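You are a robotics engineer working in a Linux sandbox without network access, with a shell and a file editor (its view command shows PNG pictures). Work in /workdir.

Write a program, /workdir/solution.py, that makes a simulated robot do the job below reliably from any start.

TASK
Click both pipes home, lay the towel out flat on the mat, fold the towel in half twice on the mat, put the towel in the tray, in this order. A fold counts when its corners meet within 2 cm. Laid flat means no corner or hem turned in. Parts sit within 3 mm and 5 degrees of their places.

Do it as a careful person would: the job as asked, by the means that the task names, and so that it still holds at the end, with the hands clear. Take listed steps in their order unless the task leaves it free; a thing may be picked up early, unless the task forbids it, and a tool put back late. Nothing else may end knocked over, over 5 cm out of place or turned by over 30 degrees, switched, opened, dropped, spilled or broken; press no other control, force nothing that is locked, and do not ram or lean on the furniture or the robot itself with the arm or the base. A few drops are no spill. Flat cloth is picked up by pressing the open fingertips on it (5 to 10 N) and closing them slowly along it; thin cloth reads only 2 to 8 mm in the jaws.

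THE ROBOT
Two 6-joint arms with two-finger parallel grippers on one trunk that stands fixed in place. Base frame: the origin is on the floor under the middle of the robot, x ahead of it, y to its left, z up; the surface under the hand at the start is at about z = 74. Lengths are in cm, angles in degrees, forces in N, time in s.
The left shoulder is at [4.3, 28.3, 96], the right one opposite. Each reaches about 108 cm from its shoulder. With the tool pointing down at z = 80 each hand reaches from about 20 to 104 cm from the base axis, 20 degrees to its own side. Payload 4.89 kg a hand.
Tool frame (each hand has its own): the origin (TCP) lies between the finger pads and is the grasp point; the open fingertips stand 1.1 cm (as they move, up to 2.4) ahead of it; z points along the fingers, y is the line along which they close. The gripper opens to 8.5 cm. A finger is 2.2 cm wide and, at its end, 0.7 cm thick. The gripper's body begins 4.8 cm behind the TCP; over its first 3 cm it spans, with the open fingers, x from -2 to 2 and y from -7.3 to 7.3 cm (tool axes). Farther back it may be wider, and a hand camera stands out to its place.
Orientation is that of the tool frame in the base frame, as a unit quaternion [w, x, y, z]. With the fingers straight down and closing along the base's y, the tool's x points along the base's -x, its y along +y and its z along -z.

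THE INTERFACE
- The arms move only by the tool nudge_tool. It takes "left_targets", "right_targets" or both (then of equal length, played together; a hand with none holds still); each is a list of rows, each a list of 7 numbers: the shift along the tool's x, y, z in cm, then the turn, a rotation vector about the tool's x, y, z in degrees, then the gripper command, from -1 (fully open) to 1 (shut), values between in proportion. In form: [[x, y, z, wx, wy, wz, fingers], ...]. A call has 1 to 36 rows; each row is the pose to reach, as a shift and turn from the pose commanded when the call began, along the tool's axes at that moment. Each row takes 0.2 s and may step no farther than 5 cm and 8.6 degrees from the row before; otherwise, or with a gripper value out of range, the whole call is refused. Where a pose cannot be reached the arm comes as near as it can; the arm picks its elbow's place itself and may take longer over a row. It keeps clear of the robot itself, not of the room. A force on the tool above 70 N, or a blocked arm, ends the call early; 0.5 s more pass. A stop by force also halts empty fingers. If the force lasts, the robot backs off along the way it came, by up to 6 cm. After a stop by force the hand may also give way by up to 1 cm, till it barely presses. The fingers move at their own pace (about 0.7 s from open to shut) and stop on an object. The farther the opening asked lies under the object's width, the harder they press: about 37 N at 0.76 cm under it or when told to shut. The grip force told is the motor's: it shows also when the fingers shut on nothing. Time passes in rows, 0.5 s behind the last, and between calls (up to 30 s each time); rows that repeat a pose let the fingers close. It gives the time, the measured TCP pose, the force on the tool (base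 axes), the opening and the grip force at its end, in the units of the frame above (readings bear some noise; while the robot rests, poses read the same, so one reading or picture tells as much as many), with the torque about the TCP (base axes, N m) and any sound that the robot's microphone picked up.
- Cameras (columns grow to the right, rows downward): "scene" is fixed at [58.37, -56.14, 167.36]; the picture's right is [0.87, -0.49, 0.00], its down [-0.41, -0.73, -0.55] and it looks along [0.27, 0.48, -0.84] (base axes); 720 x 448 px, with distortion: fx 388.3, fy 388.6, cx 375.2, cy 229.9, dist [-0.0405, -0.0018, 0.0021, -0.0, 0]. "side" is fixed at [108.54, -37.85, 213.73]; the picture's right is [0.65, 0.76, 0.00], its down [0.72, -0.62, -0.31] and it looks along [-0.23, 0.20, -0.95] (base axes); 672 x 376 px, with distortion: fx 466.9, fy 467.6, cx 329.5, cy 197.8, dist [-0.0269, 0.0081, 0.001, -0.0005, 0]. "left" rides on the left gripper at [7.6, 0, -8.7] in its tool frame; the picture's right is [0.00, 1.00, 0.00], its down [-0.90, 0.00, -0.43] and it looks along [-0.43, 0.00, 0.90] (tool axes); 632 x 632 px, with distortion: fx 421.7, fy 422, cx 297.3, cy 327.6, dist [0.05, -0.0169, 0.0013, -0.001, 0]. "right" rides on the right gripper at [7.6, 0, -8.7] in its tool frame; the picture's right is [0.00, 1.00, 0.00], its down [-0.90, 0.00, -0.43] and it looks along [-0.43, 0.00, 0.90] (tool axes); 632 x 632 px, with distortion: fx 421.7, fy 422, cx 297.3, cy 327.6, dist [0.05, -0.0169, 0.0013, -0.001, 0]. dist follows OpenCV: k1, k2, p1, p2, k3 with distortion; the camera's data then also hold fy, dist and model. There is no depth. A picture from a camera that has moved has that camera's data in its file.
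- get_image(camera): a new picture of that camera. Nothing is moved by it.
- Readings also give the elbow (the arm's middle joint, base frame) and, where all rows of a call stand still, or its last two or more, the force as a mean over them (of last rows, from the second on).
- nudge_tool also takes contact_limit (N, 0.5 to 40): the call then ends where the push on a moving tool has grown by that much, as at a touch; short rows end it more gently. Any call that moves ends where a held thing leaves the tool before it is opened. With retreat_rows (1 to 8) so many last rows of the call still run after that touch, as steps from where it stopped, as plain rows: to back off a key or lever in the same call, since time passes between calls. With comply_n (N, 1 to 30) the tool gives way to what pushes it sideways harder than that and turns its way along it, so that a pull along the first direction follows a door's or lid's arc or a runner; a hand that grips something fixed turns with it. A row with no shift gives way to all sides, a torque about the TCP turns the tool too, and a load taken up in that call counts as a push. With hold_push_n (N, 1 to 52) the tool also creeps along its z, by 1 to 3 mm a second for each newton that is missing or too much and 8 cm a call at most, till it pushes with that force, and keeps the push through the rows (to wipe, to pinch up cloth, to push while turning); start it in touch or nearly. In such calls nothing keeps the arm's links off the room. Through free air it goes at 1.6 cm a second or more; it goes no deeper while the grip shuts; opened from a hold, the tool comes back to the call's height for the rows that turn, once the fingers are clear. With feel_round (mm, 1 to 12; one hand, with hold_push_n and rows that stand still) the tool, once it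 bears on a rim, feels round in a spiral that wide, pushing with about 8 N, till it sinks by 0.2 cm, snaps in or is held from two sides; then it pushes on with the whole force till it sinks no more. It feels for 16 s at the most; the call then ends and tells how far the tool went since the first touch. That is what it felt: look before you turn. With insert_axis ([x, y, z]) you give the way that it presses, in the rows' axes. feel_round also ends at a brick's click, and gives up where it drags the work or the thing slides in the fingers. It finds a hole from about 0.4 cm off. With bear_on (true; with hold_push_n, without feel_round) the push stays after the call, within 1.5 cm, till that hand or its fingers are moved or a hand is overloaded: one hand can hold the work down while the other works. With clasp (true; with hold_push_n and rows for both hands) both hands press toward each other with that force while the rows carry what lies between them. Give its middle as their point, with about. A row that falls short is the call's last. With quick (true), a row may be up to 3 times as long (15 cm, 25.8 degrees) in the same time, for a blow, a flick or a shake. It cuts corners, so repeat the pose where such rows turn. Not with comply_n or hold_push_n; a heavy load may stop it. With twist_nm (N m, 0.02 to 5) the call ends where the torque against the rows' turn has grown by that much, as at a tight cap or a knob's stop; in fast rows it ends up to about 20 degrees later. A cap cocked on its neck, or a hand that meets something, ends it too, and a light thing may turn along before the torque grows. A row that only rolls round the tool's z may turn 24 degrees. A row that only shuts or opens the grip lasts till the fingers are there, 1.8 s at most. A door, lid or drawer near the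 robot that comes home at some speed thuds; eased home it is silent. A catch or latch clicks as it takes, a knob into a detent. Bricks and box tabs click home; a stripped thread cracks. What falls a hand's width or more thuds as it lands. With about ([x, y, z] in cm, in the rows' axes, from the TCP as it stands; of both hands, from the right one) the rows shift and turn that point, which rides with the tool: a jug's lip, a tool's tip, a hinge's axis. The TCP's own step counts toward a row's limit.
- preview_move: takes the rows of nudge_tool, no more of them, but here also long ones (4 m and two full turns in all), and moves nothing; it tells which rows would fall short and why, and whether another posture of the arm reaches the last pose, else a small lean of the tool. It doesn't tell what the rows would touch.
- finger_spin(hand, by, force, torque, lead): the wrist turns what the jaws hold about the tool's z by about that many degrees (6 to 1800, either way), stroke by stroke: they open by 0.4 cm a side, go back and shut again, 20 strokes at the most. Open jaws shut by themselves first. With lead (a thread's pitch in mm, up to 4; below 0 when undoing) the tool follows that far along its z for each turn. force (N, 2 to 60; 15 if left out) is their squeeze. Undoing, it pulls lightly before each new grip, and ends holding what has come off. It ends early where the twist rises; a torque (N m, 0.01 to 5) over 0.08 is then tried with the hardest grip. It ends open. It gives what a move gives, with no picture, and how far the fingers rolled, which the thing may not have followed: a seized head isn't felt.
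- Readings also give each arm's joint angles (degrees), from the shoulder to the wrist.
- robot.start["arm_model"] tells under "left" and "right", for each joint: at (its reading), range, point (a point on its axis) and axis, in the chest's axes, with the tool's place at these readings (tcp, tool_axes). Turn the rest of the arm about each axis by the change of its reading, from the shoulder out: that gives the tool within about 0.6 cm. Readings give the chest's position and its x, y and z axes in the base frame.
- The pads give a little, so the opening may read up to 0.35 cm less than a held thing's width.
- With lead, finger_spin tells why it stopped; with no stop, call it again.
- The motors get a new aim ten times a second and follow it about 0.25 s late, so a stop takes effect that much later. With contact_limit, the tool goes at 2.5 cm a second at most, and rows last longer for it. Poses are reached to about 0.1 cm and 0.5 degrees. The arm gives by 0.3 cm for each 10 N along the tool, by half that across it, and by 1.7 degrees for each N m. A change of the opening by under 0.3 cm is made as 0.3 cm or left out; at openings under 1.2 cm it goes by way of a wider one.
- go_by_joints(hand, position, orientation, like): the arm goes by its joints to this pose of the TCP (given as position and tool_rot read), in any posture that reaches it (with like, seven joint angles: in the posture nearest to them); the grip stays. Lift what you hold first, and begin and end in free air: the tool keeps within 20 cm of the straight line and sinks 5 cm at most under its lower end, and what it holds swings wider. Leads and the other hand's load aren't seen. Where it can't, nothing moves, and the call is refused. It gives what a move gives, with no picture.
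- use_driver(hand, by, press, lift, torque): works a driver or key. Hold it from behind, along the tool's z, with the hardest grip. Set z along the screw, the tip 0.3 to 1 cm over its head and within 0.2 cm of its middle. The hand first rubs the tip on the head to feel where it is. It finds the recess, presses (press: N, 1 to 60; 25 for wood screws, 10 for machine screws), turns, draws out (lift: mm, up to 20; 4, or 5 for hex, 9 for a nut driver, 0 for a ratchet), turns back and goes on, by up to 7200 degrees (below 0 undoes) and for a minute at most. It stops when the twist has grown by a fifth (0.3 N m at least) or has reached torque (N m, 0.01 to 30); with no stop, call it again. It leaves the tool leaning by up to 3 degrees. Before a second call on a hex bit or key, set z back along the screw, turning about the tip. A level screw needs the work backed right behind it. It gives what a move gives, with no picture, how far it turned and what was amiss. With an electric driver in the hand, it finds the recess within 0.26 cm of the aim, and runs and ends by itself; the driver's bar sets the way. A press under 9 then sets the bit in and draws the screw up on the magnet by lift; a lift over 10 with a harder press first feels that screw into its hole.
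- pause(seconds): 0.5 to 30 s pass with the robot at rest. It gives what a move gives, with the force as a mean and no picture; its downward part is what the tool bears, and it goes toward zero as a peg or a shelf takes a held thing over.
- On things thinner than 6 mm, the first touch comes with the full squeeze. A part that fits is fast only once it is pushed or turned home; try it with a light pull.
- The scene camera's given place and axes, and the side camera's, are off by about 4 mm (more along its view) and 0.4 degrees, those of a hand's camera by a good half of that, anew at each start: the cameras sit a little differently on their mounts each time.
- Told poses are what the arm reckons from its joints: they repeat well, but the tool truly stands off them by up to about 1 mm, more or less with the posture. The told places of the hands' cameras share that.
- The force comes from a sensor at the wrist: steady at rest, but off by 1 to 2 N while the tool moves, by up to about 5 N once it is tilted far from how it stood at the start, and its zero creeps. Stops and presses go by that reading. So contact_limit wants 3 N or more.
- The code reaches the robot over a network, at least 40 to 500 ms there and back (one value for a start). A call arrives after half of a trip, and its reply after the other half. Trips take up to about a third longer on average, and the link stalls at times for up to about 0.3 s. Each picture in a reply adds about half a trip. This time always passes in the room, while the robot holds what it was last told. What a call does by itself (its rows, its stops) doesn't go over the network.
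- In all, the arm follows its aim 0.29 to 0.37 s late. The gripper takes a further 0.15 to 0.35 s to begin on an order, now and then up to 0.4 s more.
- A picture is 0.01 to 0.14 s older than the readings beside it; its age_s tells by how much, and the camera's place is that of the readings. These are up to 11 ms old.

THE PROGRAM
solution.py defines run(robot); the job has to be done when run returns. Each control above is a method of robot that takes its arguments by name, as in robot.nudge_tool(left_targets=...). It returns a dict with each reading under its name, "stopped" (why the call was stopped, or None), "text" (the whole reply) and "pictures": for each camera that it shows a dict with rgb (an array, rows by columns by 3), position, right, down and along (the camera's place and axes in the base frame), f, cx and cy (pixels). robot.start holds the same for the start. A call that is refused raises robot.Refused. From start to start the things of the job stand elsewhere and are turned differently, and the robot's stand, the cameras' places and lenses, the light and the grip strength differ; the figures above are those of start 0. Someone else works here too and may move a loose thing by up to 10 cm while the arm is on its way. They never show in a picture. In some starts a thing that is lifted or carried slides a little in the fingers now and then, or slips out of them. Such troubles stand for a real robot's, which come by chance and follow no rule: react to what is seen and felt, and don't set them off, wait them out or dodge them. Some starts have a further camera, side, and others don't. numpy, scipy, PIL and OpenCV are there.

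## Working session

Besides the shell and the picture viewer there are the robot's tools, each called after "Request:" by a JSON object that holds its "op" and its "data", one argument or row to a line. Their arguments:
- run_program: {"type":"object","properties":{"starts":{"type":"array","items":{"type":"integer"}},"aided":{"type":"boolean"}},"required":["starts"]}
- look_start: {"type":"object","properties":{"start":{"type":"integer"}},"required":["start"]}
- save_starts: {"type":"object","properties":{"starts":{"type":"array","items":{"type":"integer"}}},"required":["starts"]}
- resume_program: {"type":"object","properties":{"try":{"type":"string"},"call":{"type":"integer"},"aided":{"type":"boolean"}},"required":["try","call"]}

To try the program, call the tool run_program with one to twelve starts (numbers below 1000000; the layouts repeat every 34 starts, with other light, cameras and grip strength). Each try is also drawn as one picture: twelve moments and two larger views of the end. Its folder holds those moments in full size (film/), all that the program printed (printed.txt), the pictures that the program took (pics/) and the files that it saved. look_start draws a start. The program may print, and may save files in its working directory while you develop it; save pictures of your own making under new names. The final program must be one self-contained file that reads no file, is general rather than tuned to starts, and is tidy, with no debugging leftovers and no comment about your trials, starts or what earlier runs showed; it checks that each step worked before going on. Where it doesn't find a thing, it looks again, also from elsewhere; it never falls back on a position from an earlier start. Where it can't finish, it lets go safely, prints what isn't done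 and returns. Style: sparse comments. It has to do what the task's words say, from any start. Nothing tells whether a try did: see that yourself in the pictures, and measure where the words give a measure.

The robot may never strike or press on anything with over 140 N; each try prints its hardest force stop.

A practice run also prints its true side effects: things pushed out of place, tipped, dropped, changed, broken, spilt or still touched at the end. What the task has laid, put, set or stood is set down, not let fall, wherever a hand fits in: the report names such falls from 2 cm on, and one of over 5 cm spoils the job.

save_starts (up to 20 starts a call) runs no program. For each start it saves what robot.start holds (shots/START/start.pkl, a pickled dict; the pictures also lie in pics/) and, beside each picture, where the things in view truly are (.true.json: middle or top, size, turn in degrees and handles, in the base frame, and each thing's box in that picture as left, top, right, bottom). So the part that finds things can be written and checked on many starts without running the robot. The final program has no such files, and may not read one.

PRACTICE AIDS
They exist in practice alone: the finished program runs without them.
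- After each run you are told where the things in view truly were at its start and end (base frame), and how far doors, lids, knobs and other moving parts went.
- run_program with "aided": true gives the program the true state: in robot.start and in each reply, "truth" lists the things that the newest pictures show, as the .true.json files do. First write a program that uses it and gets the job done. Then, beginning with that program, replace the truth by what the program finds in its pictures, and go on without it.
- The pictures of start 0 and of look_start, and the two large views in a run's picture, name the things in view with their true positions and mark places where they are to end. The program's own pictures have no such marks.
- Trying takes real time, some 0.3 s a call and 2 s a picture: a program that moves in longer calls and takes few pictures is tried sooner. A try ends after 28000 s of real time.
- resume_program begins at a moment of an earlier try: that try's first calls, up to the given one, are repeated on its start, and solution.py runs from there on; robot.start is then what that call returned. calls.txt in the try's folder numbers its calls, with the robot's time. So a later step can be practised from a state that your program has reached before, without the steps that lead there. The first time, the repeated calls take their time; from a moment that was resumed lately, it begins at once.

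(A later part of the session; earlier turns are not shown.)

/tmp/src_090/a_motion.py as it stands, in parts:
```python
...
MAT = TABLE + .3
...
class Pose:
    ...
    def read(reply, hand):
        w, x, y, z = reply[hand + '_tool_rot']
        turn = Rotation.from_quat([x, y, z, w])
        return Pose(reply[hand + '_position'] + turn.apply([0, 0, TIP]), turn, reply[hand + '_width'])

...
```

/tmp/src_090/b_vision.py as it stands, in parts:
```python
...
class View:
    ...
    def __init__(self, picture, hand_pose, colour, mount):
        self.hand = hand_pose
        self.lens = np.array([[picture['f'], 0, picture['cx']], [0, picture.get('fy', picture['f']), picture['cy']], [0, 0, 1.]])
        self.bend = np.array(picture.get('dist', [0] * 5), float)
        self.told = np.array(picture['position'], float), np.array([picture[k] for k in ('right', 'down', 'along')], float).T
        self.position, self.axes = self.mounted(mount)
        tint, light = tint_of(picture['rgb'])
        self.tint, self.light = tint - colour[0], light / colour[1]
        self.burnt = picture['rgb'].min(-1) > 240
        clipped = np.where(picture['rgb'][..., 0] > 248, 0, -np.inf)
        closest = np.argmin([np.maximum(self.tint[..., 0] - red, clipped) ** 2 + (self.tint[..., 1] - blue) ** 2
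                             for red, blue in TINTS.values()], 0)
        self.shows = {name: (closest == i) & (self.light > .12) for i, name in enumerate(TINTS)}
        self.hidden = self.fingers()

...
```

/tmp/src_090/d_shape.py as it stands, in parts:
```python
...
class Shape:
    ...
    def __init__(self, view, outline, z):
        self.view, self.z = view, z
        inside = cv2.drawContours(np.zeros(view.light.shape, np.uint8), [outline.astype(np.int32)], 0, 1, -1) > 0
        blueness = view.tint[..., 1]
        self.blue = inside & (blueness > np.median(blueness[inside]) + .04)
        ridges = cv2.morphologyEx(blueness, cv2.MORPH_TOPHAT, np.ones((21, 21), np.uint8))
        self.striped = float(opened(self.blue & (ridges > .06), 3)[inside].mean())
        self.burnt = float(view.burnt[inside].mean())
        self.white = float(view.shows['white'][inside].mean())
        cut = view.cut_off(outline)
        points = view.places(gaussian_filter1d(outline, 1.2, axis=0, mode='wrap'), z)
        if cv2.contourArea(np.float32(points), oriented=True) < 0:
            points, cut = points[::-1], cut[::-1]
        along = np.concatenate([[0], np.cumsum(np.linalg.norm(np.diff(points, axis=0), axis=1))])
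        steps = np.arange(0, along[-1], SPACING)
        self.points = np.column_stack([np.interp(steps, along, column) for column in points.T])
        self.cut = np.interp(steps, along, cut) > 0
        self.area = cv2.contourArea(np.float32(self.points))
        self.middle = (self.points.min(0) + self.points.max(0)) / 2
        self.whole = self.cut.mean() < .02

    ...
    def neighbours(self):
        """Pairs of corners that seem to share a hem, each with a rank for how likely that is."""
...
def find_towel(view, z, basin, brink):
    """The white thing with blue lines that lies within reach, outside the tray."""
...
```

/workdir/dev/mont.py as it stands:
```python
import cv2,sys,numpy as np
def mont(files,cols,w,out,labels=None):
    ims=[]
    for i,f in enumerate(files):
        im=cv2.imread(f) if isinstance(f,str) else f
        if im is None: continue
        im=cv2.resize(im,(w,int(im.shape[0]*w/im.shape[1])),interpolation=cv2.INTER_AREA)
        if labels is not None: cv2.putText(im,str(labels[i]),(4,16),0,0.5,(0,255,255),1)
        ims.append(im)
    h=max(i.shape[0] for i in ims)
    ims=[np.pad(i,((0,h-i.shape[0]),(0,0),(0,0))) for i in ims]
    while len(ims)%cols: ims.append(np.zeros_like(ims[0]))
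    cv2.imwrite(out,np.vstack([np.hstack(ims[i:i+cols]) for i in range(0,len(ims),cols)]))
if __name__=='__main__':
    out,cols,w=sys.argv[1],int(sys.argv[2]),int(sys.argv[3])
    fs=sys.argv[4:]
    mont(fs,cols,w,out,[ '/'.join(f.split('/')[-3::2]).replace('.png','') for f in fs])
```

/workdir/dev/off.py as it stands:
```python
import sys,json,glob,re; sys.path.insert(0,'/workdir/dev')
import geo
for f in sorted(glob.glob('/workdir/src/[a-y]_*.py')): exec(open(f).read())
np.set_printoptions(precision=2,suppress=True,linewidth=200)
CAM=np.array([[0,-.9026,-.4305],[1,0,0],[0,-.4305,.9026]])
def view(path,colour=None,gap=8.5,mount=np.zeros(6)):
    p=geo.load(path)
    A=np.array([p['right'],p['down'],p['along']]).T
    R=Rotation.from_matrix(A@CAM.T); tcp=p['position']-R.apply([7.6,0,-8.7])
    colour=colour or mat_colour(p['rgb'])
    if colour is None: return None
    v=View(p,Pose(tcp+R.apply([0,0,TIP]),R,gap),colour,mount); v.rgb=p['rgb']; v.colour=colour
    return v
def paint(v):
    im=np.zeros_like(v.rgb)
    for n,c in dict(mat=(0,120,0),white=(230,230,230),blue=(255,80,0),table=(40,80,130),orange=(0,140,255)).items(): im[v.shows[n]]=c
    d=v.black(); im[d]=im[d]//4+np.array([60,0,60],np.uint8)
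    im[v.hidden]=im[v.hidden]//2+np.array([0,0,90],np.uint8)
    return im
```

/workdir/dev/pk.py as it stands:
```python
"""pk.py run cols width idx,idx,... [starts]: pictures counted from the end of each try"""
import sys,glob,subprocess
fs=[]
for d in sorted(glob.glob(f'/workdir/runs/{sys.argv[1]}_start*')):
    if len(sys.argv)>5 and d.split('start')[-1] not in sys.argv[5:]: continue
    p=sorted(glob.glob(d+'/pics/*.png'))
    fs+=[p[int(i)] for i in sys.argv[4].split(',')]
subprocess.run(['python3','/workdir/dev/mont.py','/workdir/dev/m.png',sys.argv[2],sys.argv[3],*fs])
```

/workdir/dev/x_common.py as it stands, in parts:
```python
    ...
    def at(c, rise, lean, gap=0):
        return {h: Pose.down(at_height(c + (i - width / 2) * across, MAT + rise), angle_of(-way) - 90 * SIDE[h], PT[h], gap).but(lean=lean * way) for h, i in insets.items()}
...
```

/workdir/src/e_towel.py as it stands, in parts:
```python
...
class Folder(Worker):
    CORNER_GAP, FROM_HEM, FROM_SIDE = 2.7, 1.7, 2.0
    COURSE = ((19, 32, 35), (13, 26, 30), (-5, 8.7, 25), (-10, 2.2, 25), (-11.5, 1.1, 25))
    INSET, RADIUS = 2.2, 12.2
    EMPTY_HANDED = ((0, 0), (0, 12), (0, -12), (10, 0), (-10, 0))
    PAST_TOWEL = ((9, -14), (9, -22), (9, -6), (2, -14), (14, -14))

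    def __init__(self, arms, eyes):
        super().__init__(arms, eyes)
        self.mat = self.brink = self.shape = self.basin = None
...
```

Request:
{"op": "run_program", "data": {
  "starts": [146,147,148,149,150,151,152,153,154,155,156,157],
  "aided": true
}}

```text
start 146: the program ran to its end; ended at 87 s after 46 calls; force stops 0; side effects: none; picture: runs/097_start146/film.png
truly, at the start (base frame, cm): overflow pipe middle [95.1, -25.3, 76.6], turned -178.0 degrees; overflow pipe middle [95.3, -32.3, 76.6], turned -178.0 degrees; towel middle [77.6, 34.7, 75.7], its own corners [[74.4, 43.0, 74.1], [81.9, 38.4, 74.1], [79.9, 20.9, 74.5], [66.4, 36.3, 74.2]], 32% lying open; mat top [79.0, 1.7, 74.3], turned -90.0 degrees; wet tray top [73.1, -32.8, 74.4], turned -90.0 degrees
truly, at the end (base frame, cm): overflow pipe middle [95.1, -25.3, 76.6], turned -178.0 degrees; overflow pipe middle [95.3, -32.3, 76.6], turned -178.0 degrees; towel middle [79.7, 1.7, 74.5], its own corners [[94.5, 16.6, 74.7], [93.8, -12.0, 74.5], [65.1, -12.6, 74.4], [65.4, 15.8, 74.4]], 96% lying open; mat top [79.0, 1.7, 74.3], turned -90.0 degrees; wet tray top [73.1, -32.8, 74.4], turned -90.0 degrees

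start 147: the program ran to its end; ended at 95 s after 47 calls; force stops 0; side effects: none; picture: runs/097_start147/film.png
truly, at the start (base frame, cm): overflow pipe middle [95.5, -29.3, 76.6], turned -178.0 degrees; overflow pipe middle [95.7, -36.3, 76.6], turned -178.0 degrees; towel middle [77.6, 34.7, 75.7], its own corners [[74.4, 43.0, 74.1], [81.9, 38.4, 74.1], [79.9, 20.9, 74.5], [66.4, 36.3, 74.2]], 32% lying open; mat top [79.0, 1.7, 74.3], turned -90.0 degrees; wet tray top [73.1, -32.8, 74.4], turned -90.0 degrees; tray middle [76.0, -32.8, 75.4], turned -90.0 degrees
truly, at the end (base frame, cm): overflow pipe middle [95.5, -29.3, 76.6], turned -178.0 degrees; overflow pipe middle [95.7, -36.3, 76.6], turned -178.0 degrees; towel middle [79.1, 2.3, 74.8], its own corners [[88.2, 16.6, 74.8], [94.1, -9.1, 74.4], [65.3, -12.9, 74.4], [65.5, 16.1, 74.6]], 85% lying open; mat top [79.0, 1.7, 74.3], turned -90.0 degrees; wet tray top [73.1, -32.8, 74.4], turned -90.0 degrees

start 148: the program ran to its end; ended at 94 s after 46 calls; force stops 0; side effects: none; picture: runs/097_start148/film.png
truly, at the start (base frame, cm): overflow pipe middle [97.0, -29.6, 76.6], turned 169.0 degrees; overflow pipe middle [95.6, -36.4, 76.6], turned 169.0 degrees; towel middle [77.6, 34.7, 75.7], its own corners [[74.4, 43.0, 74.1], [81.9, 38.4, 74.1], [79.9, 20.9, 74.5], [66.4, 36.3, 74.2]], 32% lying open; mat top [79.0, 1.7, 74.3], turned -90.0 degrees; wet tray top [73.1, -32.8, 74.4], turned -90.0 degrees
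truly, at the end (base frame, cm): overflow pipe middle [97.0, -29.6, 76.6], turned 169.0 degrees; overflow pipe middle [95.6, -36.4, 76.6], turned 169.0 degrees; towel middle [78.7, 1.6, 74.5], its own corners [[94.3, 15.7, 74.7], [92.1, -13.0, 74.4], [64.1, -12.3, 74.4], [64.9, 16.7, 74.4]], 96% lying open; mat top [79.0, 1.7, 74.3], turned -90.0 degrees; wet tray top [73.1, -32.8, 74.4], turned -90.0 degrees

start 149: the program ran to its end; ended at 90 s after 47 calls; force stops 0; side effects: none; picture: runs/097_start149/film.png
truly, at the start (base frame, cm): overflow pipe middle [95.4, -29.6, 76.6], turned 176.0 degrees; overflow pipe middle [94.9, -36.6, 76.6], turned 176.0 degrees; towel middle [77.6, 34.7, 75.7], its own corners [[74.4, 43.0, 74.1], [81.9, 38.4, 74.1], [79.9, 20.9, 74.5], [66.4, 36.3, 74.2]], 32% lying open; mat top [79.0, 1.7, 74.3], turned -90.0 degrees; wet tray top [73.1, -32.8, 74.4], turned -90.0 degrees
truly, at the end (base frame, cm): overflow pipe middle [95.4, -29.6, 76.6], turned 176.0 degrees; overflow pipe middle [94.9, -36.6, 76.6], turned 176.0 degrees; towel middle [79.6, 3.1, 74.8], its own corners [[87.0, 18.2, 74.6], [94.7, -7.8, 74.4], [65.9, -12.4, 74.4], [65.9, 17.0, 74.5]], 85% lying open; mat top [79.0, 1.7, 74.3], turned -90.0 degrees; wet tray top [73.1, -32.8, 74.4], turned -90.0 degrees

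start 150: the program ran to its end; ended at 90 s after 47 calls; force stops 0; side effects: none; picture: runs/097_start150/film.png
truly, at the start (base frame, cm): overflow pipe middle [96.2, -23.7, 76.6], turned 178.0 degrees; overflow pipe middle [96.0, -30.7, 76.6], turned 178.0 degrees; towel middle [77.6, 34.7, 75.7], its own corners [[74.4, 43.0, 74.1], [81.9, 38.4, 74.1], [79.9, 20.9, 74.5], [66.4, 36.3, 74.2]], 32% lying open; mat top [79.0, 1.7, 74.3], turned -90.0 degrees; wet tray top [73.1, -32.8, 74.4], turned -90.0 degrees; tray middle [76.0, -32.8, 75.4], turned -90.0 degrees
truly, at the end (base frame, cm): overflow pipe middle [96.2, -23.7, 76.6], turned 178.0 degrees; overflow pipe middle [96.0, -30.7, 76.6], turned 178.0 degrees; towel middle [79.3, 2.6, 74.4], its own corners [[93.4, 18.1, 74.7], [94.1, -10.9, 74.4], [65.2, -12.4, 74.4], [64.3, 16.6, 74.5]], 98% lying open; mat top [79.0, 1.7, 74.3], turned -90.0 degrees; wet tray top [73.1, -32.8, 74.4], turned -90.0 degrees

start 151: the program ran to its end; ended at 97 s after 46 calls; force stops 0; side effects: none; picture: runs/097_start151/film.png
truly, at the start (base frame, cm): overflow pipe middle [97.0, -29.1, 76.6], turned 174.0 degrees; overflow pipe middle [96.2, -36.0, 76.6], turned 174.0 degrees; towel middle [77.6, 34.7, 75.7], its own corners [[74.4, 43.0, 74.1], [81.9, 38.4, 74.1], [79.9, 20.9, 74.5], [66.4, 36.3, 74.2]], 32% lying open; mat top [79.0, 1.7, 74.3], turned -90.0 degrees; wet tray top [73.1, -32.8, 74.4], turned -90.0 degrees
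truly, at the end (base frame, cm): overflow pipe middle [97.0, -29.1, 76.6], turned 174.0 degrees; overflow pipe middle [96.2, -36.0, 76.6], turned 174.0 degrees; towel middle [78.8, 2.3, 74.8], its own corners [[86.6, 17.3, 74.9], [93.7, -8.8, 74.5], [64.8, -12.7, 75.0], [65.1, 16.6, 74.5]], 87% lying open; mat top [79.0, 1.7, 74.3], turned -90.0 degrees; wet tray top [73.1, -32.8, 74.4], turned -90.0 degrees

start 152: the program ran to its end; ended at 92 s after 47 calls; force stops 0; side effects: none; picture: runs/097_start152/film.png
truly, at the start (base frame, cm): overflow pipe middle [96.6, -27.7, 76.6], turned 171.0 degrees; overflow pipe middle [95.5, -34.6, 76.6], turned 171.0 degrees; towel middle [77.6, 34.7, 75.7], its own corners [[74.4, 43.0, 74.1], [81.9, 38.4, 74.1], [79.9, 20.9, 74.5], [66.4, 36.3, 74.2]], 32% lying open; mat top [79.0, 1.7, 74.3], turned -90.0 degrees; wet tray top [73.1, -32.8, 74.4], turned -90.0 degrees; tray middle [76.0, -32.8, 75.4], turned -90.0 degrees; pipe holder middle [96.0, -31.1, 74.8], turned -99.0 degrees
truly, at the end (base frame, cm): overflow pipe middle [96.6, -27.7, 76.6], turned 171.0 degrees; overflow pipe middle [95.5, -34.6, 76.6], turned 171.0 degrees; towel middle [79.9, 1.6, 74.5], its own corners [[94.9, 16.3, 74.7], [93.9, -12.3, 74.9], [65.1, -12.7, 74.4], [65.4, 16.3, 74.4]], 96% lying open; mat top [79.0, 1.7, 74.3], turned -90.0 degrees; wet tray top [73.1, -32.8, 74.4], turned -90.0 degrees

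start 153: the program ran to its end; ended at 100 s after 47 calls; force stops 0; side effects: none; picture: runs/097_start153/film.png
truly, at the start (base frame, cm): overflow pipe middle [96.2, -29.9, 76.6], turned 172.0 degrees; overflow pipe middle [95.2, -36.9, 76.6], turned 172.0 degrees; towel middle [77.6, 34.7, 75.7], its own corners [[74.4, 43.0, 74.1], [81.9, 38.4, 74.1], [79.9, 20.9, 74.5], [66.4, 36.3, 74.2]], 32% lying open; mat top [79.0, 1.7, 74.3], turned -90.0 degrees; wet tray top [73.1, -32.8, 74.4], turned -90.0 degrees; tray middle [76.0, -32.8, 75.4], turned -90.0 degrees
truly, at the end (base frame, cm): overflow pipe middle [96.2, -29.9, 76.6], turned 172.0 degrees; overflow pipe middle [95.2, -36.9, 76.6], turned 172.0 degrees; towel middle [78.7, 1.0, 74.7], its own corners [[89.1, 17.0, 74.6], [93.4, -10.8, 74.4], [64.7, -13.1, 74.4], [65.0, 15.3, 74.4]], 88% lying open; mat top [79.0, 1.7, 74.3], turned -90.0 degrees; wet tray top [73.1, -32.8, 74.4], turned -90.0 degrees

start 154: the program ran to its end; ended at 105 s after 47 calls; force stops 0; side effects: none; picture: runs/097_start154/film.png
truly, at the start (base frame, cm): overflow pipe middle [97.2, -28.2, 76.6], turned 176.0 degrees; overflow pipe middle [96.7, -35.2, 76.6], turned 176.0 degrees; towel middle [77.6, 34.7, 75.7], its own corners [[74.4, 43.0, 74.1], [81.9, 38.4, 74.1], [79.9, 20.9, 74.5], [66.4, 36.3, 74.2]], 32% lying open; mat top [79.0, 1.7, 74.3], turned -90.0 degrees; wet tray top [73.1, -32.8, 74.4], turned -90.0 degrees
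truly, at the end (base frame, cm): overflow pipe middle [97.2, -28.2, 76.6], turned 176.0 degrees; overflow pipe middle [96.7, -35.2, 76.6], turned 176.0 degrees; towel middle [79.6, 2.4, 74.4], its own corners [[94.0, 17.6, 74.7], [94.3, -10.6, 74.5], [65.1, -12.6, 74.4], [64.8, 16.5, 74.4]], 96% lying open; mat top [79.0, 1.7, 74.3], turned -90.0 degrees; wet tray top [73.1, -32.8, 74.4], turned -90.0 degrees

start 155: the program ran to its end; ended at 91 s after 47 calls; force stops 0; side effects: none; picture: runs/097_start155/film.png
truly, at the start (base frame, cm): overflow pipe middle [94.8, -23.2, 76.6], turned -174.0 degrees; overflow pipe middle [95.6, -30.2, 76.6], turned -174.0 degrees; towel middle [77.6, 34.7, 75.7], its own corners [[74.4, 43.0, 74.1], [81.9, 38.4, 74.1], [79.9, 20.9, 74.5], [66.4, 36.3, 74.2]], 32% lying open; mat top [79.0, 1.7, 74.3], turned -90.0 degrees; wet tray top [73.1, -32.8, 74.4], turned -90.0 degrees
truly, at the end (base frame, cm): overflow pipe middle [94.8, -23.2, 76.6], turned -174.0 degrees; overflow pipe middle [95.6, -30.2, 76.6], turned -174.0 degrees; towel middle [78.2, 0.3, 74.5], its own corners [[94.1, 13.9, 74.7], [91.1, -14.8, 74.4], [63.2, -12.3, 74.5], [65.5, 16.0, 74.4]], 95% lying open; mat top [79.0, 1.7, 74.3], turned -90.0 degrees; wet tray top [73.1, -32.8, 74.4], turned -90.0 degrees

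start 156: the program ran to its end; ended at 86 s after 47 calls; force stops 0; side effects: none; picture: runs/097_start156/film.png
truly, at the start (base frame, cm): overflow pipe middle [95.2, -25.3, 76.6], turned -160.0 degrees; overflow pipe middle [97.6, -31.9, 76.6], turned -160.0 degrees; towel middle [77.6, 34.7, 75.7], its own corners [[74.4, 43.0, 74.1], [81.9, 38.4, 74.1], [79.9, 20.9, 74.5], [66.4, 36.3, 74.2]], 32% lying open; mat top [79.0, 1.7, 74.3], turned -90.0 degrees; wet tray top [73.1, -32.8, 74.4], turned -90.0 degrees
truly, at the end (base frame, cm): overflow pipe middle [95.2, -25.3, 76.6], turned -160.0 degrees; overflow pipe middle [97.6, -31.9, 76.6], turned -160.0 degrees; towel middle [79.0, 1.9, 74.9], its own corners [[89.3, 16.5, 74.8], [93.8, -9.1, 74.4], [64.8, -12.9, 74.4], [65.7, 16.1, 74.4]], 82% lying open; mat top [79.0, 1.7, 74.3], turned -90.0 degrees; wet tray top [73.1, -32.8, 74.4], turned -90.0 degrees

start 157: the program ran to its end; ended at 64 s after 30 calls; force stops 0; side effects: none; picture: runs/097_start157/film.png
truly, at the start (base frame, cm): overflow pipe middle [96.7, -26.7, 76.6], turned 170.0 degrees; overflow pipe middle [95.5, -33.6, 76.6], turned 170.0 degrees; towel middle [77.6, 34.7, 75.7], its own corners [[74.4, 43.0, 74.1], [81.9, 38.4, 74.1], [79.9, 20.9, 74.5], [66.4, 36.3, 74.2]], 32% lying open; mat top [79.0, 1.7, 74.3], turned -90.0 degrees; wet tray top [73.1, -32.8, 74.4], turned -90.0 degrees
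truly, at the end (base frame, cm): overflow pipe middle [96.7, -26.7, 76.6], turned 170.0 degrees; overflow pipe middle [95.5, -33.6, 76.6], turned 170.0 degrees; towel middle [81.5, 16.4, 75.5], its own corners [[77.1, 20.9, 74.5], [85.8, 9.7, 74.6], [85.8, 0.5, 74.6], [71.1, 17.0, 74.5]], 36% lying open; mat top [79.0, 1.7, 74.3], turned -90.0 degrees; wet tray top [73.1, -32.8, 74.4], turned -90.0 degrees; tray middle [76.0, -32.8, 75.4], turned -90.0 degrees; pipe holder middle [96.1, -30.2, 74.8], turned -100.0 degrees
```

```bash
cd /workdir; for d in runs/097_start*; do echo ${d: -3} $(grep -c '^pinched' $d/log.txt) $(grep '^span' $d/log.txt) $(grep '^# V' $d/log.txt); done; python3 dev/pk.py 097 6 300 -1
```

```text
146 2 span 20.6 # V(2.7, 1.7, 2.6) z [74.7, 74.5, 74.4, 74.4] D [28.6, 28.7, 28.4, 29.1, 41.4, 39.7] [0.5 0.6]
147 2 span 20.4 # V(2.7, 1.7, 3.2) z [74.8, 74.4, 74.4, 74.6] D [26.4, 29.0, 29.0, 22.7, 37.3, 38.1] [0.9 2.9]
148 2 span 21.0 # V(2.7, 1.7, 2.6) z [74.7, 74.4, 74.4, 74.4] D [28.8, 28.0, 29.0, 29.4, 41.2, 40.3] [0.5 0.3]
149 2 span 20.6 # V(2.7, 1.7, 3.2) z [74.6, 74.4, 74.4, 74.5] D [27.1, 29.2, 29.4, 21.1, 37.2, 38.0] [1.8 2.4]
150 2 span 20.7 # V(2.7, 1.7, 2.6) z [74.7, 74.4, 74.4, 74.5] D [29.0, 28.9, 29.0, 29.1, 41.5, 40.5] [0.7 0.2]
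151 2 span 20.4 # V(2.7, 1.7, 3.2) z [74.9, 74.5, 75.0, 74.5] D [27.1, 29.2, 29.3, 21.5, 37.1, 38.3] [1.8 1.5]
152 2 span 20.9 # V(2.7, 1.7, 2.6) z [74.7, 74.9, 74.4, 74.4] D [28.6, 28.8, 29.0, 29.5, 41.6, 40.4] [0.5 0.6]
153 2 span 20.5 # V(2.7, 1.7, 3.2) z [74.6, 74.4, 74.4, 74.4] D [28.1, 28.8, 28.4, 24.2, 38.7, 38.6] [1.9 3. ]
154 2 span 21.9 # V(2.7, 1.7, 2.6) z [74.7, 74.5, 74.4, 74.4] D [28.2, 29.3, 29.1, 29.2, 41.8, 40.1] [0.5 0.6]
155 2 span 21.6 # V(2.7, 1.7, 2.6) z [74.7, 74.4, 74.5, 74.4] D [28.9, 28.0, 28.4, 28.7, 40.5, 40.0] [0.7 0.6]
156 2 span 20.3 # V(2.7, 1.7, 3.2) z [74.8, 74.4, 74.4, 74.4] D [26.0, 29.2, 29.0, 23.6, 38.3, 37.7] [1.3 3.3]
157 1 # V(2.7, 1.7, 3.2) z [74.5, 74.6, 74.6, 74.5] D [14.2, 9.2, 22.1, 7.2, 22.2, 16.4] [4.9 2.5]
```

View /workdir/dev/m.png

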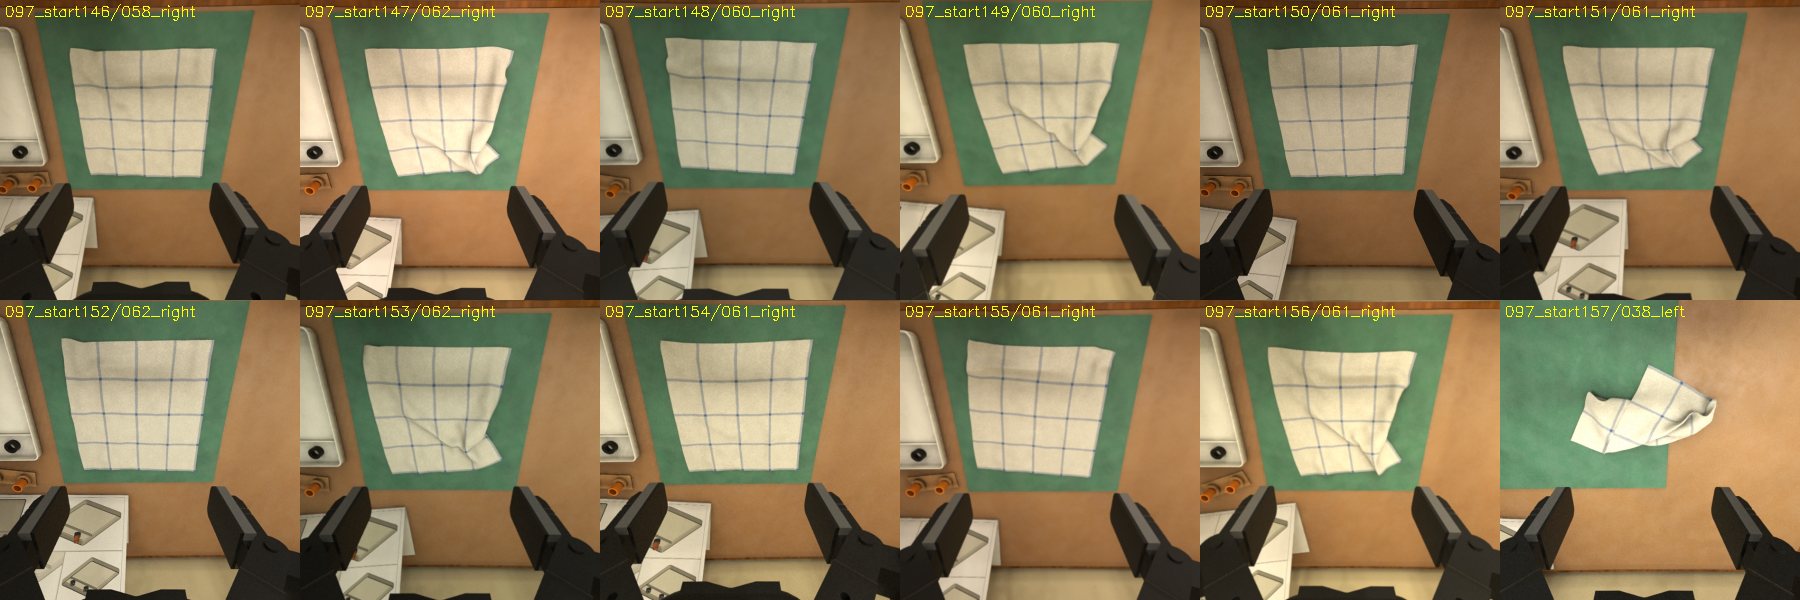

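```bash
cd /workdir; sed -i 's/FROM_SIDE = 2.7, 1.7, 2.0/FROM_SIDE = 2.7, 1.7, 2.6/' src/e_towel.py; grep -v blob runs/097_start157/log.txt | cut -c1-220; python3 dev/mont.py dev/m.png 4 400 $(ls runs/097_start157/pics/*.png | tail -6) $(ls runs/091_start157/pics/*.png | sed -n '20,25p')
```

```text
      TRUTH 7.7 overflow pipe ([96.7, -26.7, 76.6], 0, 170.0) ; overflow pipe ([95.5, -33.6, 76.6], 0, 170.0) ; towel ([[74.4, 43.0, 74.1], [81.9, 38.4, 74.1], [79.9, 20.9, 74.5], [66.4, 36.3, 74.2]], 'top', 79.9, 'D', [
   pair [80.1 21. ] [80.9 44.8] hem 29 wind 267 doubt 32 29 rank -26
   pair [80.1 21. ] [74.5 42.8] hem 36 wind 323 doubt 32 27 rank -37
   pair [66.5 36.3] [80.1 21. ] hem 24 wind 133 doubt 1 32 rank -8
# lay out 0 rank -11 area 273 across [ 8. 23.]
   PUSHROWS 8 dt 8.0 {'left': ([-0.03, 0.02, -0.01], 0.32, [-1.44, 0.01, 6.99])} ["left joints allow a turn about the tool's z of: [100.0, -240.0]"]
pinched t 39.0 | l [79.66, 41.43, 75.73] F[-0.2, -0.5, -0.1] w0.32  
carried t 52.5 | l [78.02, 27.77, 76.07] F[-0.3, -0.8, -0.2] w0.32  
      TRUTH 59.8 towel ([[77.1, 20.9, 74.5], [85.8, 9.7, 74.6], [85.8, 0.5, 74.6], [71.1, 17.0, 74.5]], 'top', 78.7, 'D', [14.2, 9.2, 22.1, 7.2, 22.2, 16.4])
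# V(2.7, 1.7, 3.2) z [74.5, 74.6, 74.6, 74.5] D [14.2, 9.2, 22.1, 7.2, 22.2, 16.4] [4.9 2.5]
```

View /workdir/dev/m.png

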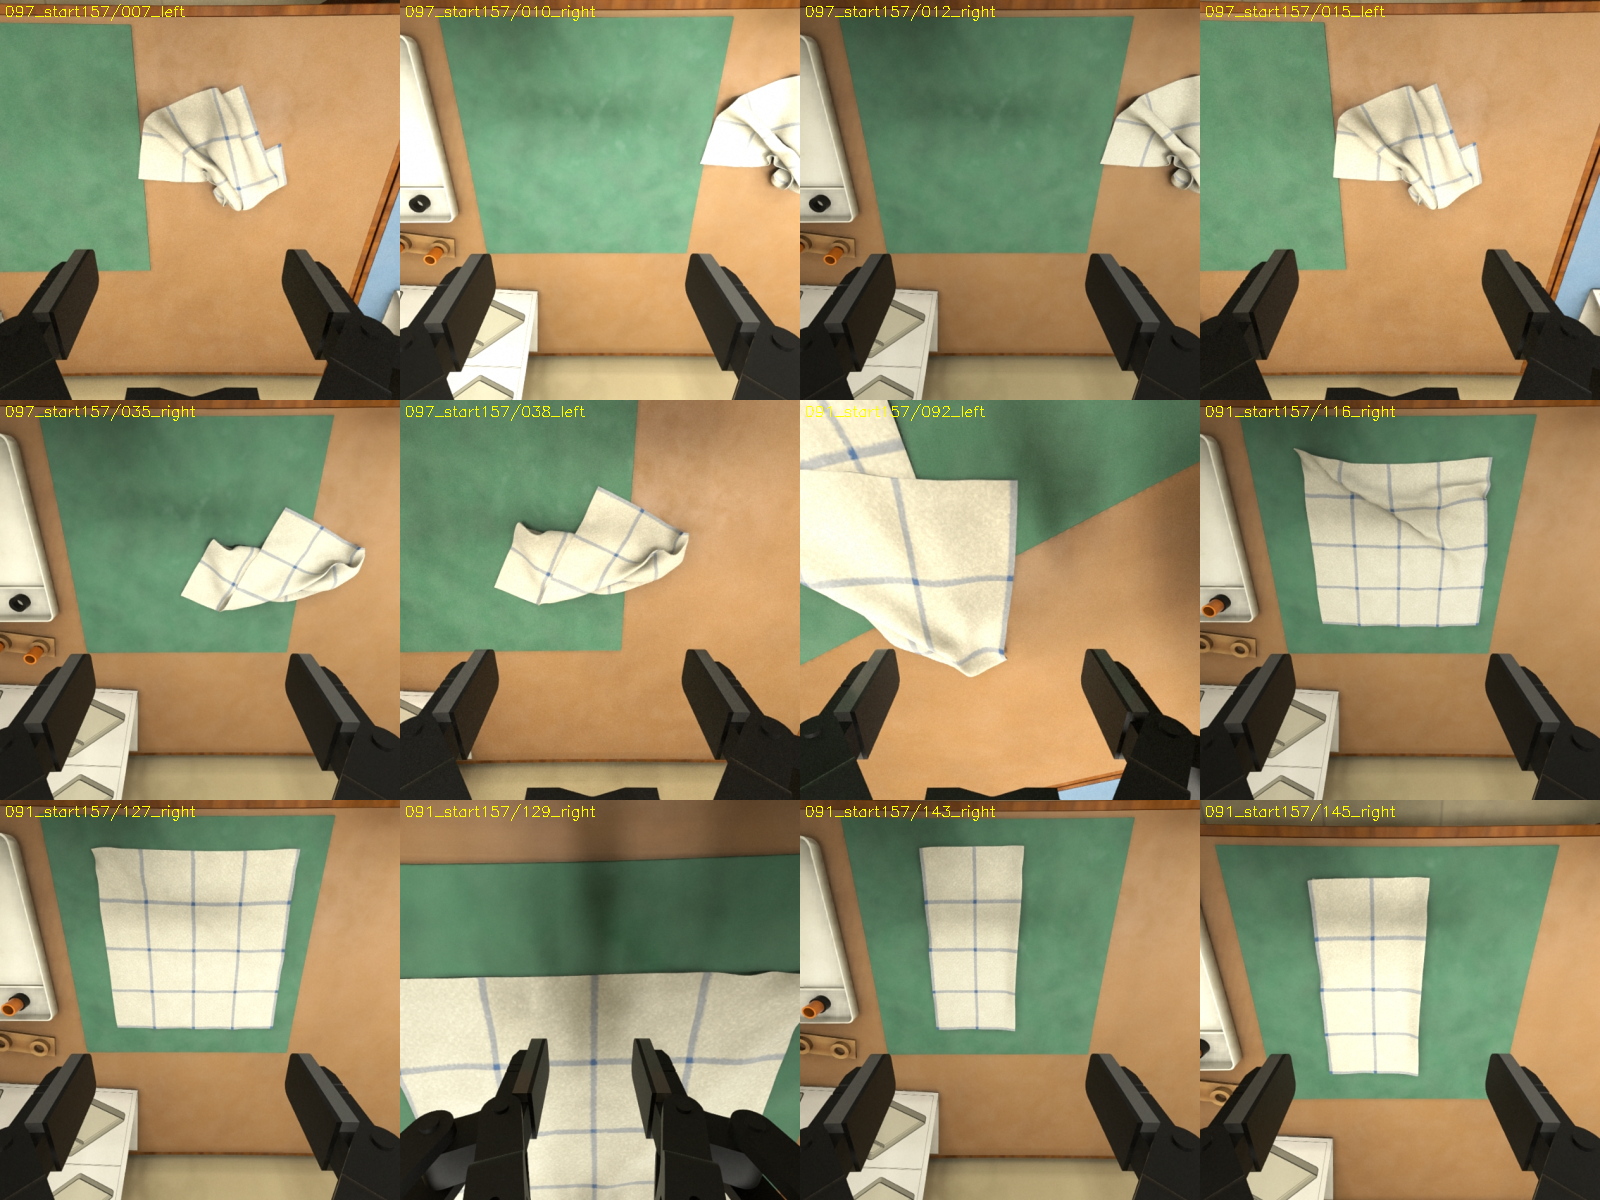

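```bash
cd /workdir; cat dev/d2.py; cat > dev/d4.py <<'EOF'
exec(open('/workdir/dev/off.py').read())
import builtins
print=lambda *a,**k:None
ims=[]
for d in sorted(glob.glob('/workdir/runs/097_start*')+glob.glob('/workdir/runs/085_start*')+glob.glob('/workdir/runs/056_start*')):
    L=sorted(glob.glob(d+'/pics/*_left.png'))
    v0=view(L[1]); 
    if v0 is None: builtins.print(d,'no colour'); continue
    v=view(L[2],v0.colour)
    s=find_towel(v,MAT,(np.array([73.1,-32.8]),0.),None)
    if s is None: builtins.print(d,'none'); continue
    r=sorted([(round(k),p['left'].at.round(0).tolist(),p['right'].at.round(0).tolist(),round(p['left'].doubt),round(p['right'].doubt),p['left'].blue['left'],p['right'].blue['right']) for k,p in s.neighbours()],reverse=True)
    builtins.print(d[-12:],round(s.burnt,2),r[:1],[x[0] for x in r[1:]])
    if d.endswith(('157','146')):
        im=v.rgb[...,::-1].copy(); ims.append(im[100:400,180:480].copy()); im[s.blue]=(255,0,0); ims.append(im[100:400,180:480])
cv2.imwrite('/workdir/dev/m.png',np.hstack(ims))
EOF
python3 dev/d4.py
```

```text
# the heap's pair on all saved starts of a run
exec(open('/workdir/dev/off.py').read())
import builtins
def print(*a,**k): pass
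for d in sorted(glob.glob('/workdir/runs/08[57]_start*')):
    P=sorted(glob.glob(d+'/pics/*left.png'))
    col=view(P[1]).colour
    s=find_towel(view(P[2],col),MAT+.2,(np.array([73.1,-32.8]),0.),None)
    r=sorted(s.neighbours(),key=lambda t:-t[0])[:3]
    builtins.print(d[-3:],[(round(k),p['left'].at.round().tolist(),p['right'].at.round().tolist(), round(angle_of(p['left'].inward('left'))), round(angle_of(p['right'].inward('right')))) for k,p in r])Traceback (most recent call last):
  File "/workdir/dev/d4.py", line 7, in <module>
    v0=view(L[1]);
            ~^^^
IndexError: list index out of range
```

View /workdir/dev/m.png

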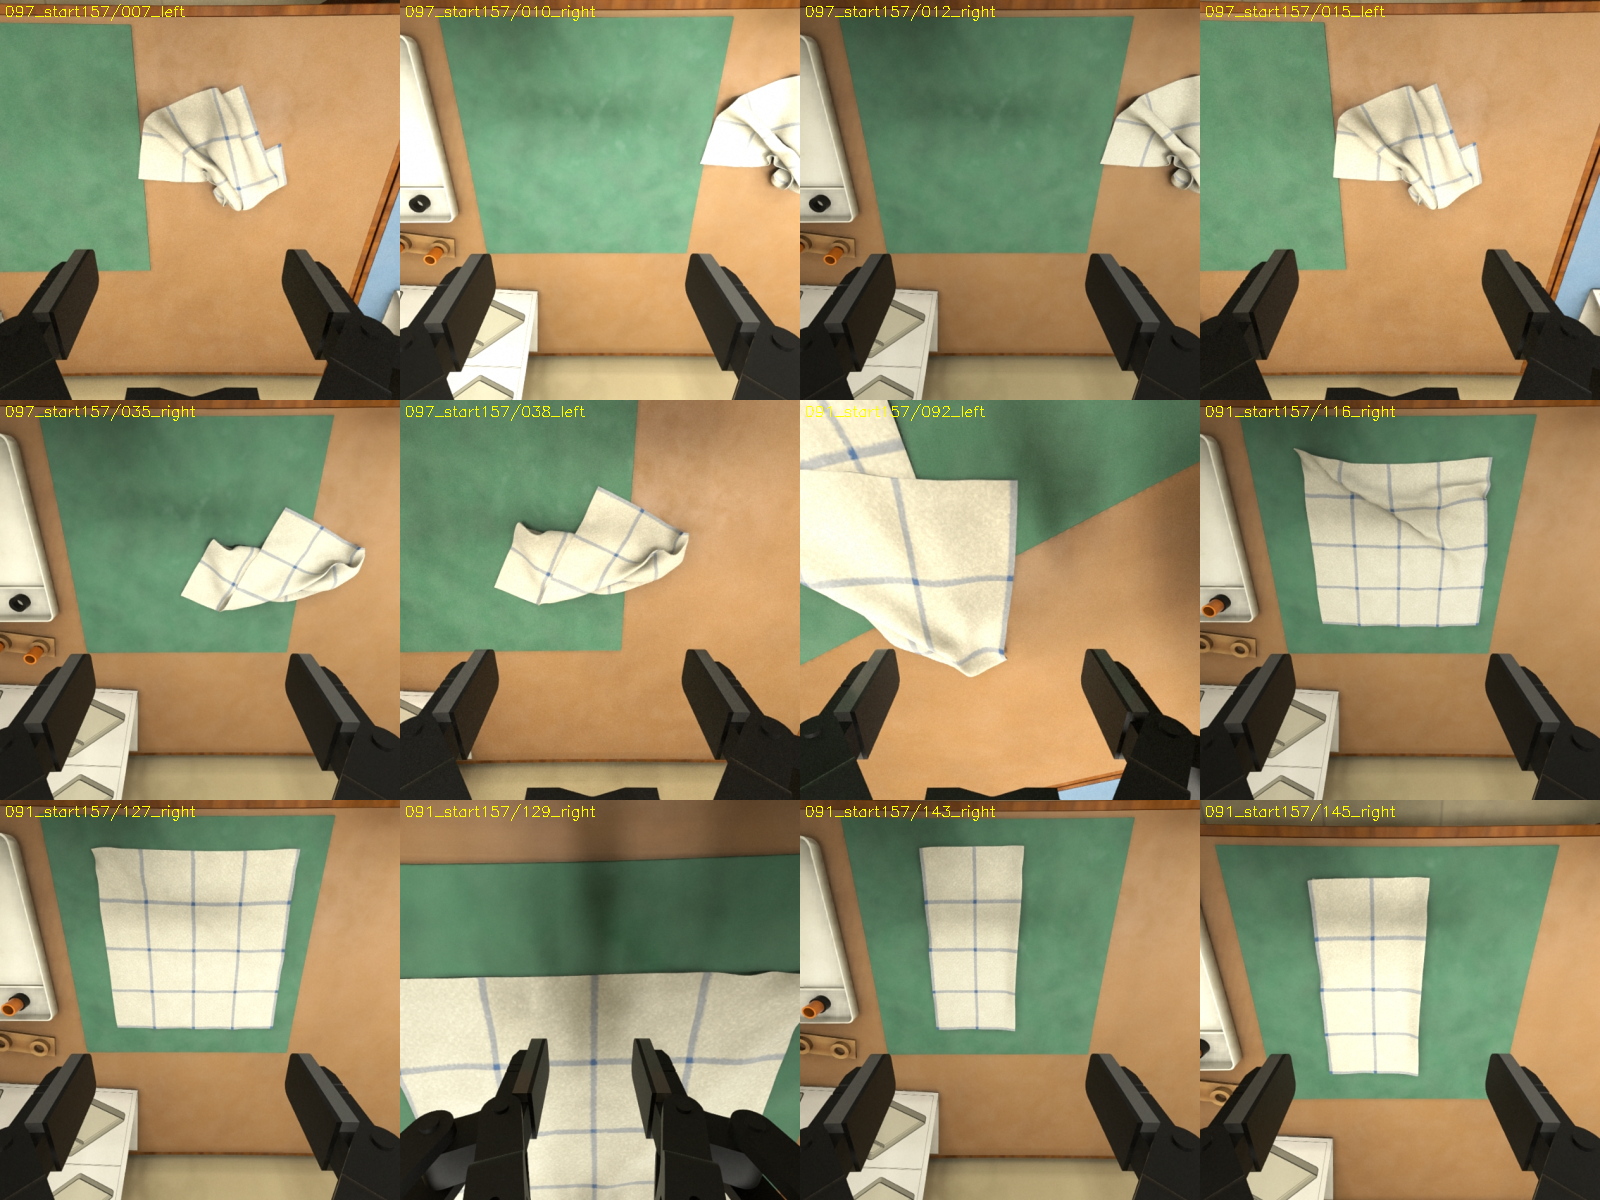

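```bash
cd /workdir; python3 - <<'EOF'
p='/workdir/dev/d4.py'; s=open(p).read()
s=s.replace("    v0=view(L[1]); ","    if len(L)<3: continue\n    v0=view(L[1])").replace("glob.glob('/workdir/runs/056_start*')","glob.glob('/workdir/runs/087_start*')")
s=s.replace("v=view(L[2],v0.colour)","v=view(L[3] if '097' in d else L[2],v0.colour)")
open(p,'w').write(s)
EOF
python3 dev/d4.py | cut -c1-110 > /tmp/a.txt; cp dev/m.png /tmp/m0.png
python3 - <<'EOF'
p='/workdir/src/d_shape.py'; s=open(p).read()
s=s.replace("""        self.blue = inside & (blueness > np.median(blueness[inside]) + .04)
        ridges = cv2.morphologyEx(blueness, cv2.MORPH_TOPHAT, np.ones((21, 21), np.uint8))
""","""        ridges = cv2.morphologyEx(blueness, cv2.MORPH_TOPHAT, np.ones((21, 21), np.uint8))
        plain = cv2.medianBlur(np.uint8(np.clip(blueness * 400, 0, 255)), 15) / 400
        self.blue = inside & (blueness > np.median(blueness[inside]) + .04) & (blueness > plain + .03)
""")
open('/tmp/d_shape_try.py','w').write(s)
EOF
cat /tmp/a.txt
```

```text
085_start112 0.0 [(33, [66.0, 37.0], [80.0, 21.0], 1, 3, False, False)] [9, -3]
085_start113 0.0 [(34, [66.0, 36.0], [80.0, 21.0], 1, 4, False, False)] [9, -3]
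085_start114 0.0 [(33, [66.0, 36.0], [80.0, 21.0], 1, 3, False, False)] [10, 0, -3]
085_start115 0.0 [(32, [66.0, 36.0], [80.0, 21.0], 1, 4, False, False)] [4, -10]
085_start116 0.0 [(33, [66.0, 36.0], [80.0, 21.0], 1, 4, False, False)] [8, -5]
085_start117 0.0 [(34, [66.0, 36.0], [80.0, 21.0], 1, 2, False, False)] [11, -1]
085_start118 0.0 [(33, [67.0, 36.0], [80.0, 21.0], 1, 3, False, False)] [8, -4]
085_start119 0.0 [(32, [66.0, 37.0], [80.0, 21.0], 1, 4, False, False)] [7, -5]
085_start120 0.0 [(32, [67.0, 36.0], [80.0, 21.0], 1, 4, False, False)] [8, -5]
085_start121 0.0 [(32, [66.0, 36.0], [80.0, 21.0], 1, 4, False, False)] [9, -4]
085_start122 0.0 [(33, [67.0, 36.0], [80.0, 21.0], 1, 2, False, False)] [13, 3, 2]
085_start123 0.0 [(34, [67.0, 37.0], [80.0, 21.0], 1, 2, False, False)] [8, -4]
087_start119 0.0 [(33, [66.0, 37.0], [80.0, 21.0], 1, 3, False, False)] [8, -3]
087_start124 0.0 [(33, [66.0, 37.0], [80.0, 21.0], 1, 3, False, False)] [7, -4]
087_start125 0.0 [(33, [66.0, 36.0], [80.0, 21.0], 1, 3, False, False)] [11, -1]
087_start126 0.0 [(34, [67.0, 36.0], [80.0, 21.0], 1, 2, False, False)] [8, -4]
087_start127 0.0 [(33, [67.0, 36.0], [80.0, 21.0], 1, 4, False, False)] [9, -3]
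087_start128 0.0 [(34, [66.0, 37.0], [80.0, 21.0], 1, 3, False, False)] [11, 0]
087_start129 0.0 [(33, [67.0, 36.0], [80.0, 21.0], 1, 2, False, False)] [12, 0, -2]
087_start130 0.0 [(33, [66.0, 36.0], [80.0, 21.0], 1, 4, False, False)] [8, -4]
087_start131 0.0 [(33, [66.0, 36.0], [80.0, 21.0], 1, 3, False, False)] [11, 1, 0]
087_start132 0.0 [(32, [67.0, 36.0], [80.0, 21.0], 1, 3, False, False)] [10, 1, -1]
097_start146 0.0 [(32, [67.0, 36.0], [80.0, 20.0], 1, 3, False, False)] [10, 0]
097_start147 0.0 [(33, [66.0, 36.0], [80.0, 21.0], 1, 3, False, False)] [13, -1]
097_start148 0.0 [(32, [66.0, 36.0], [80.0, 21.0], 2, 4, False, False)] [7, -4]
097_start149 0.0 [(32, [67.0, 36.0], [81.0, 21.0], 1, 4, False, False)] [9, -2]
097_start150 0.0 [(34, [66.0, 37.0], [80.0, 21.0], 1, 2, False, False)] [11, -1]
097_start151 0.0 [(32, [66.0, 37.0], [80.0, 21.0], 1, 4, False, False)] [11, 1, 1]
097_start152 0.0 [(34, [67.0, 36.0], [80.0, 21.0], 1, 3, False, False)] [9, -3]
097_start153 0.0 [(32, [66.0, 36.0], [80.0, 21.0], 1, 4, False, False)] [8, -4]
097_start154 0.0 [(32, [67.0, 36.0], [80.0, 21.0], 1, 4, False, False)] [8, -4]
097_start155 0.0 [(32, [66.0, 36.0], [80.0, 21.0], 1, 4, False, False)] [8, -3]
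097_start156 0.0 [(33, [66.0, 36.0], [80.0, 21.0], 1, 2, False, False)] [11, 0]
097_start157 0.03 [(-8, [67.0, 36.0], [80.0, 21.0], 1, 32, False, True)] [-26, -37]
```

View /tmp/m0.png

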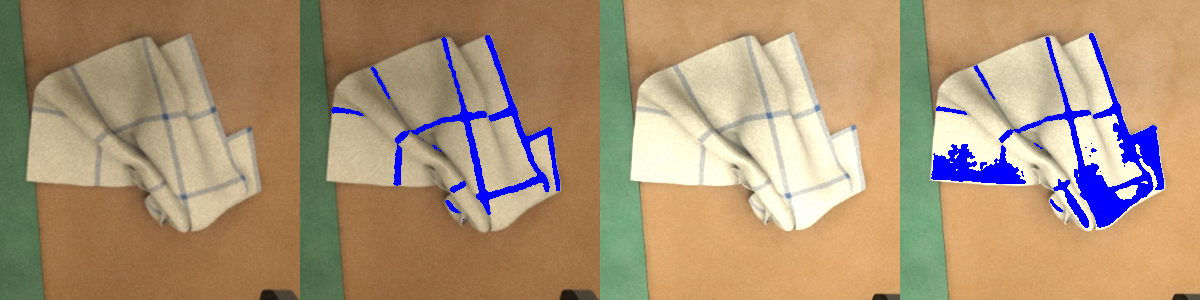

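```bash
cd /workdir; python3 - <<'EOF'
p='/workdir/src/d_shape.py'; s=open(p).read()
s=s.replace("self.blue = inside & (blueness > np.median(blueness[inside]) + .04)","self.blue = inside & ~view.glare & (blueness > np.median(blueness[inside]) + .04)")
open(p,'w').write(s)
p='/workdir/src/b_vision.py'; s=open(p).read()
s=s.replace("self.burnt = picture['rgb'].min(-1) > 240","self.glare, self.burnt = light > 247, picture['rgb'].min(-1) > 240")
open(p,'w').write(s)
EOF
python3 dev/d4.py | cut -c1-110 | tail -2
cat > dev/d5.py <<'EOF'
# heap ranks and striped share under stronger exposure and colour casts
exec(open('/workdir/dev/off.py').read())
import builtins
print=lambda *a,**k:None
load=geo.load
for st in ('146','157','150'):
    L=sorted(glob.glob(f'/workdir/runs/097_start{st}/pics/*_left.png'))
    for gain in (.6,1.15,1.3,1.5,1.8):
        def ld(f):
            p=load(f); p['rgb']=np.uint8(np.clip(p['rgb']*gain,0,255)); return p
        geo.load=ld
        v0=view(L[1]); v=view(L[3],v0.colour)
        s=find_towel(v,MAT,(np.array([73.1,-32.8]),0.),None)
        if s is None: builtins.print(st,gain,'none',round(v0.colour[1])); continue
        r=sorted([(round(k),p['left'].at.round(0).tolist(),p['right'].at.round(0).tolist(),round(p['left'].doubt),round(p['right'].doubt)) for k,p in s.neighbours()],reverse=True)
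        builtins.print(st,gain,round(v0.colour[1]),'burnt',round(s.burnt,2),'striped',round(s.striped,3),r[:1],[x[0] for x in r[1:]])
EOF
python3 dev/d5.py
```

```text
097_start156 0.0 [(33, [66.0, 36.0], [80.0, 21.0], 1, 2, False, False)] [11, 0]
097_start157 0.03 [(33, [67.0, 36.0], [80.0, 21.0], 1, 3, False, False)] [12, 0]
146 0.6 63 burnt 0.0 striped 0.126 [(32, [67.0, 36.0], [80.0, 20.0], 1, 3)] [10, 0]
146 1.15 119 burnt 0.0 striped 0.126 [(33, [67.0, 36.0], [80.0, 20.0], 1, 4)] [11, 0]
146 1.3 135 burnt 0.0 striped 0.125 [(33, [67.0, 36.0], [80.0, 20.0], 1, 3)] [11, 0]
146 1.5 156 burnt 0.04 striped 0.044 [(33, [67.0, 36.0], [80.0, 20.0], 1, 2)] [16, 3]
146 1.8 none 187
157 0.6 94 burnt 0.0 striped 0.124 [(-8, [67.0, 36.0], [80.0, 21.0], 1, 32)] [-27, -38]
157 1.15 179 burnt 0.4 striped 0.008 [(33, [67.0, 36.0], [80.0, 21.0], 1, 3)] [23, 17]
157 1.3 202 burnt 0.63 striped 0.004 [(33, [67.0, 36.0], [80.0, 21.0], 1, 3)] [26, 17]
157 1.5 225 burnt 0.86 striped 0.003 [(34, [67.0, 36.0], [80.0, 21.0], 1, 2)] [25, 20, 16]
157 1.8 244 burnt 0.31 striped 0.0 [(5, [65.0, 35.0], [80.0, 21.0], 8, 1)] [-19]
150 0.6 64 burnt 0.0 striped 0.12 [(34, [66.0, 37.0], [80.0, 21.0], 1, 2)] [12, -1]
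150 1.15 121 burnt 0.0 striped 0.12 [(34, [66.0, 37.0], [80.0, 21.0], 1, 2)] [11, -2]
150 1.3 137 burnt 0.0 striped 0.12 [(34, [66.0, 37.0], [80.0, 21.0], 1, 2)] [11, -2]
150 1.5 158 burnt 0.0 striped 0.105 [(34, [66.0, 37.0], [80.0, 21.0], 1, 2)] [12, -1]
150 1.8 189 burnt 0.32 striped 0.008 [(34, [66.0, 37.0], [80.0, 21.0], 1, 3)] [22, 15]
```

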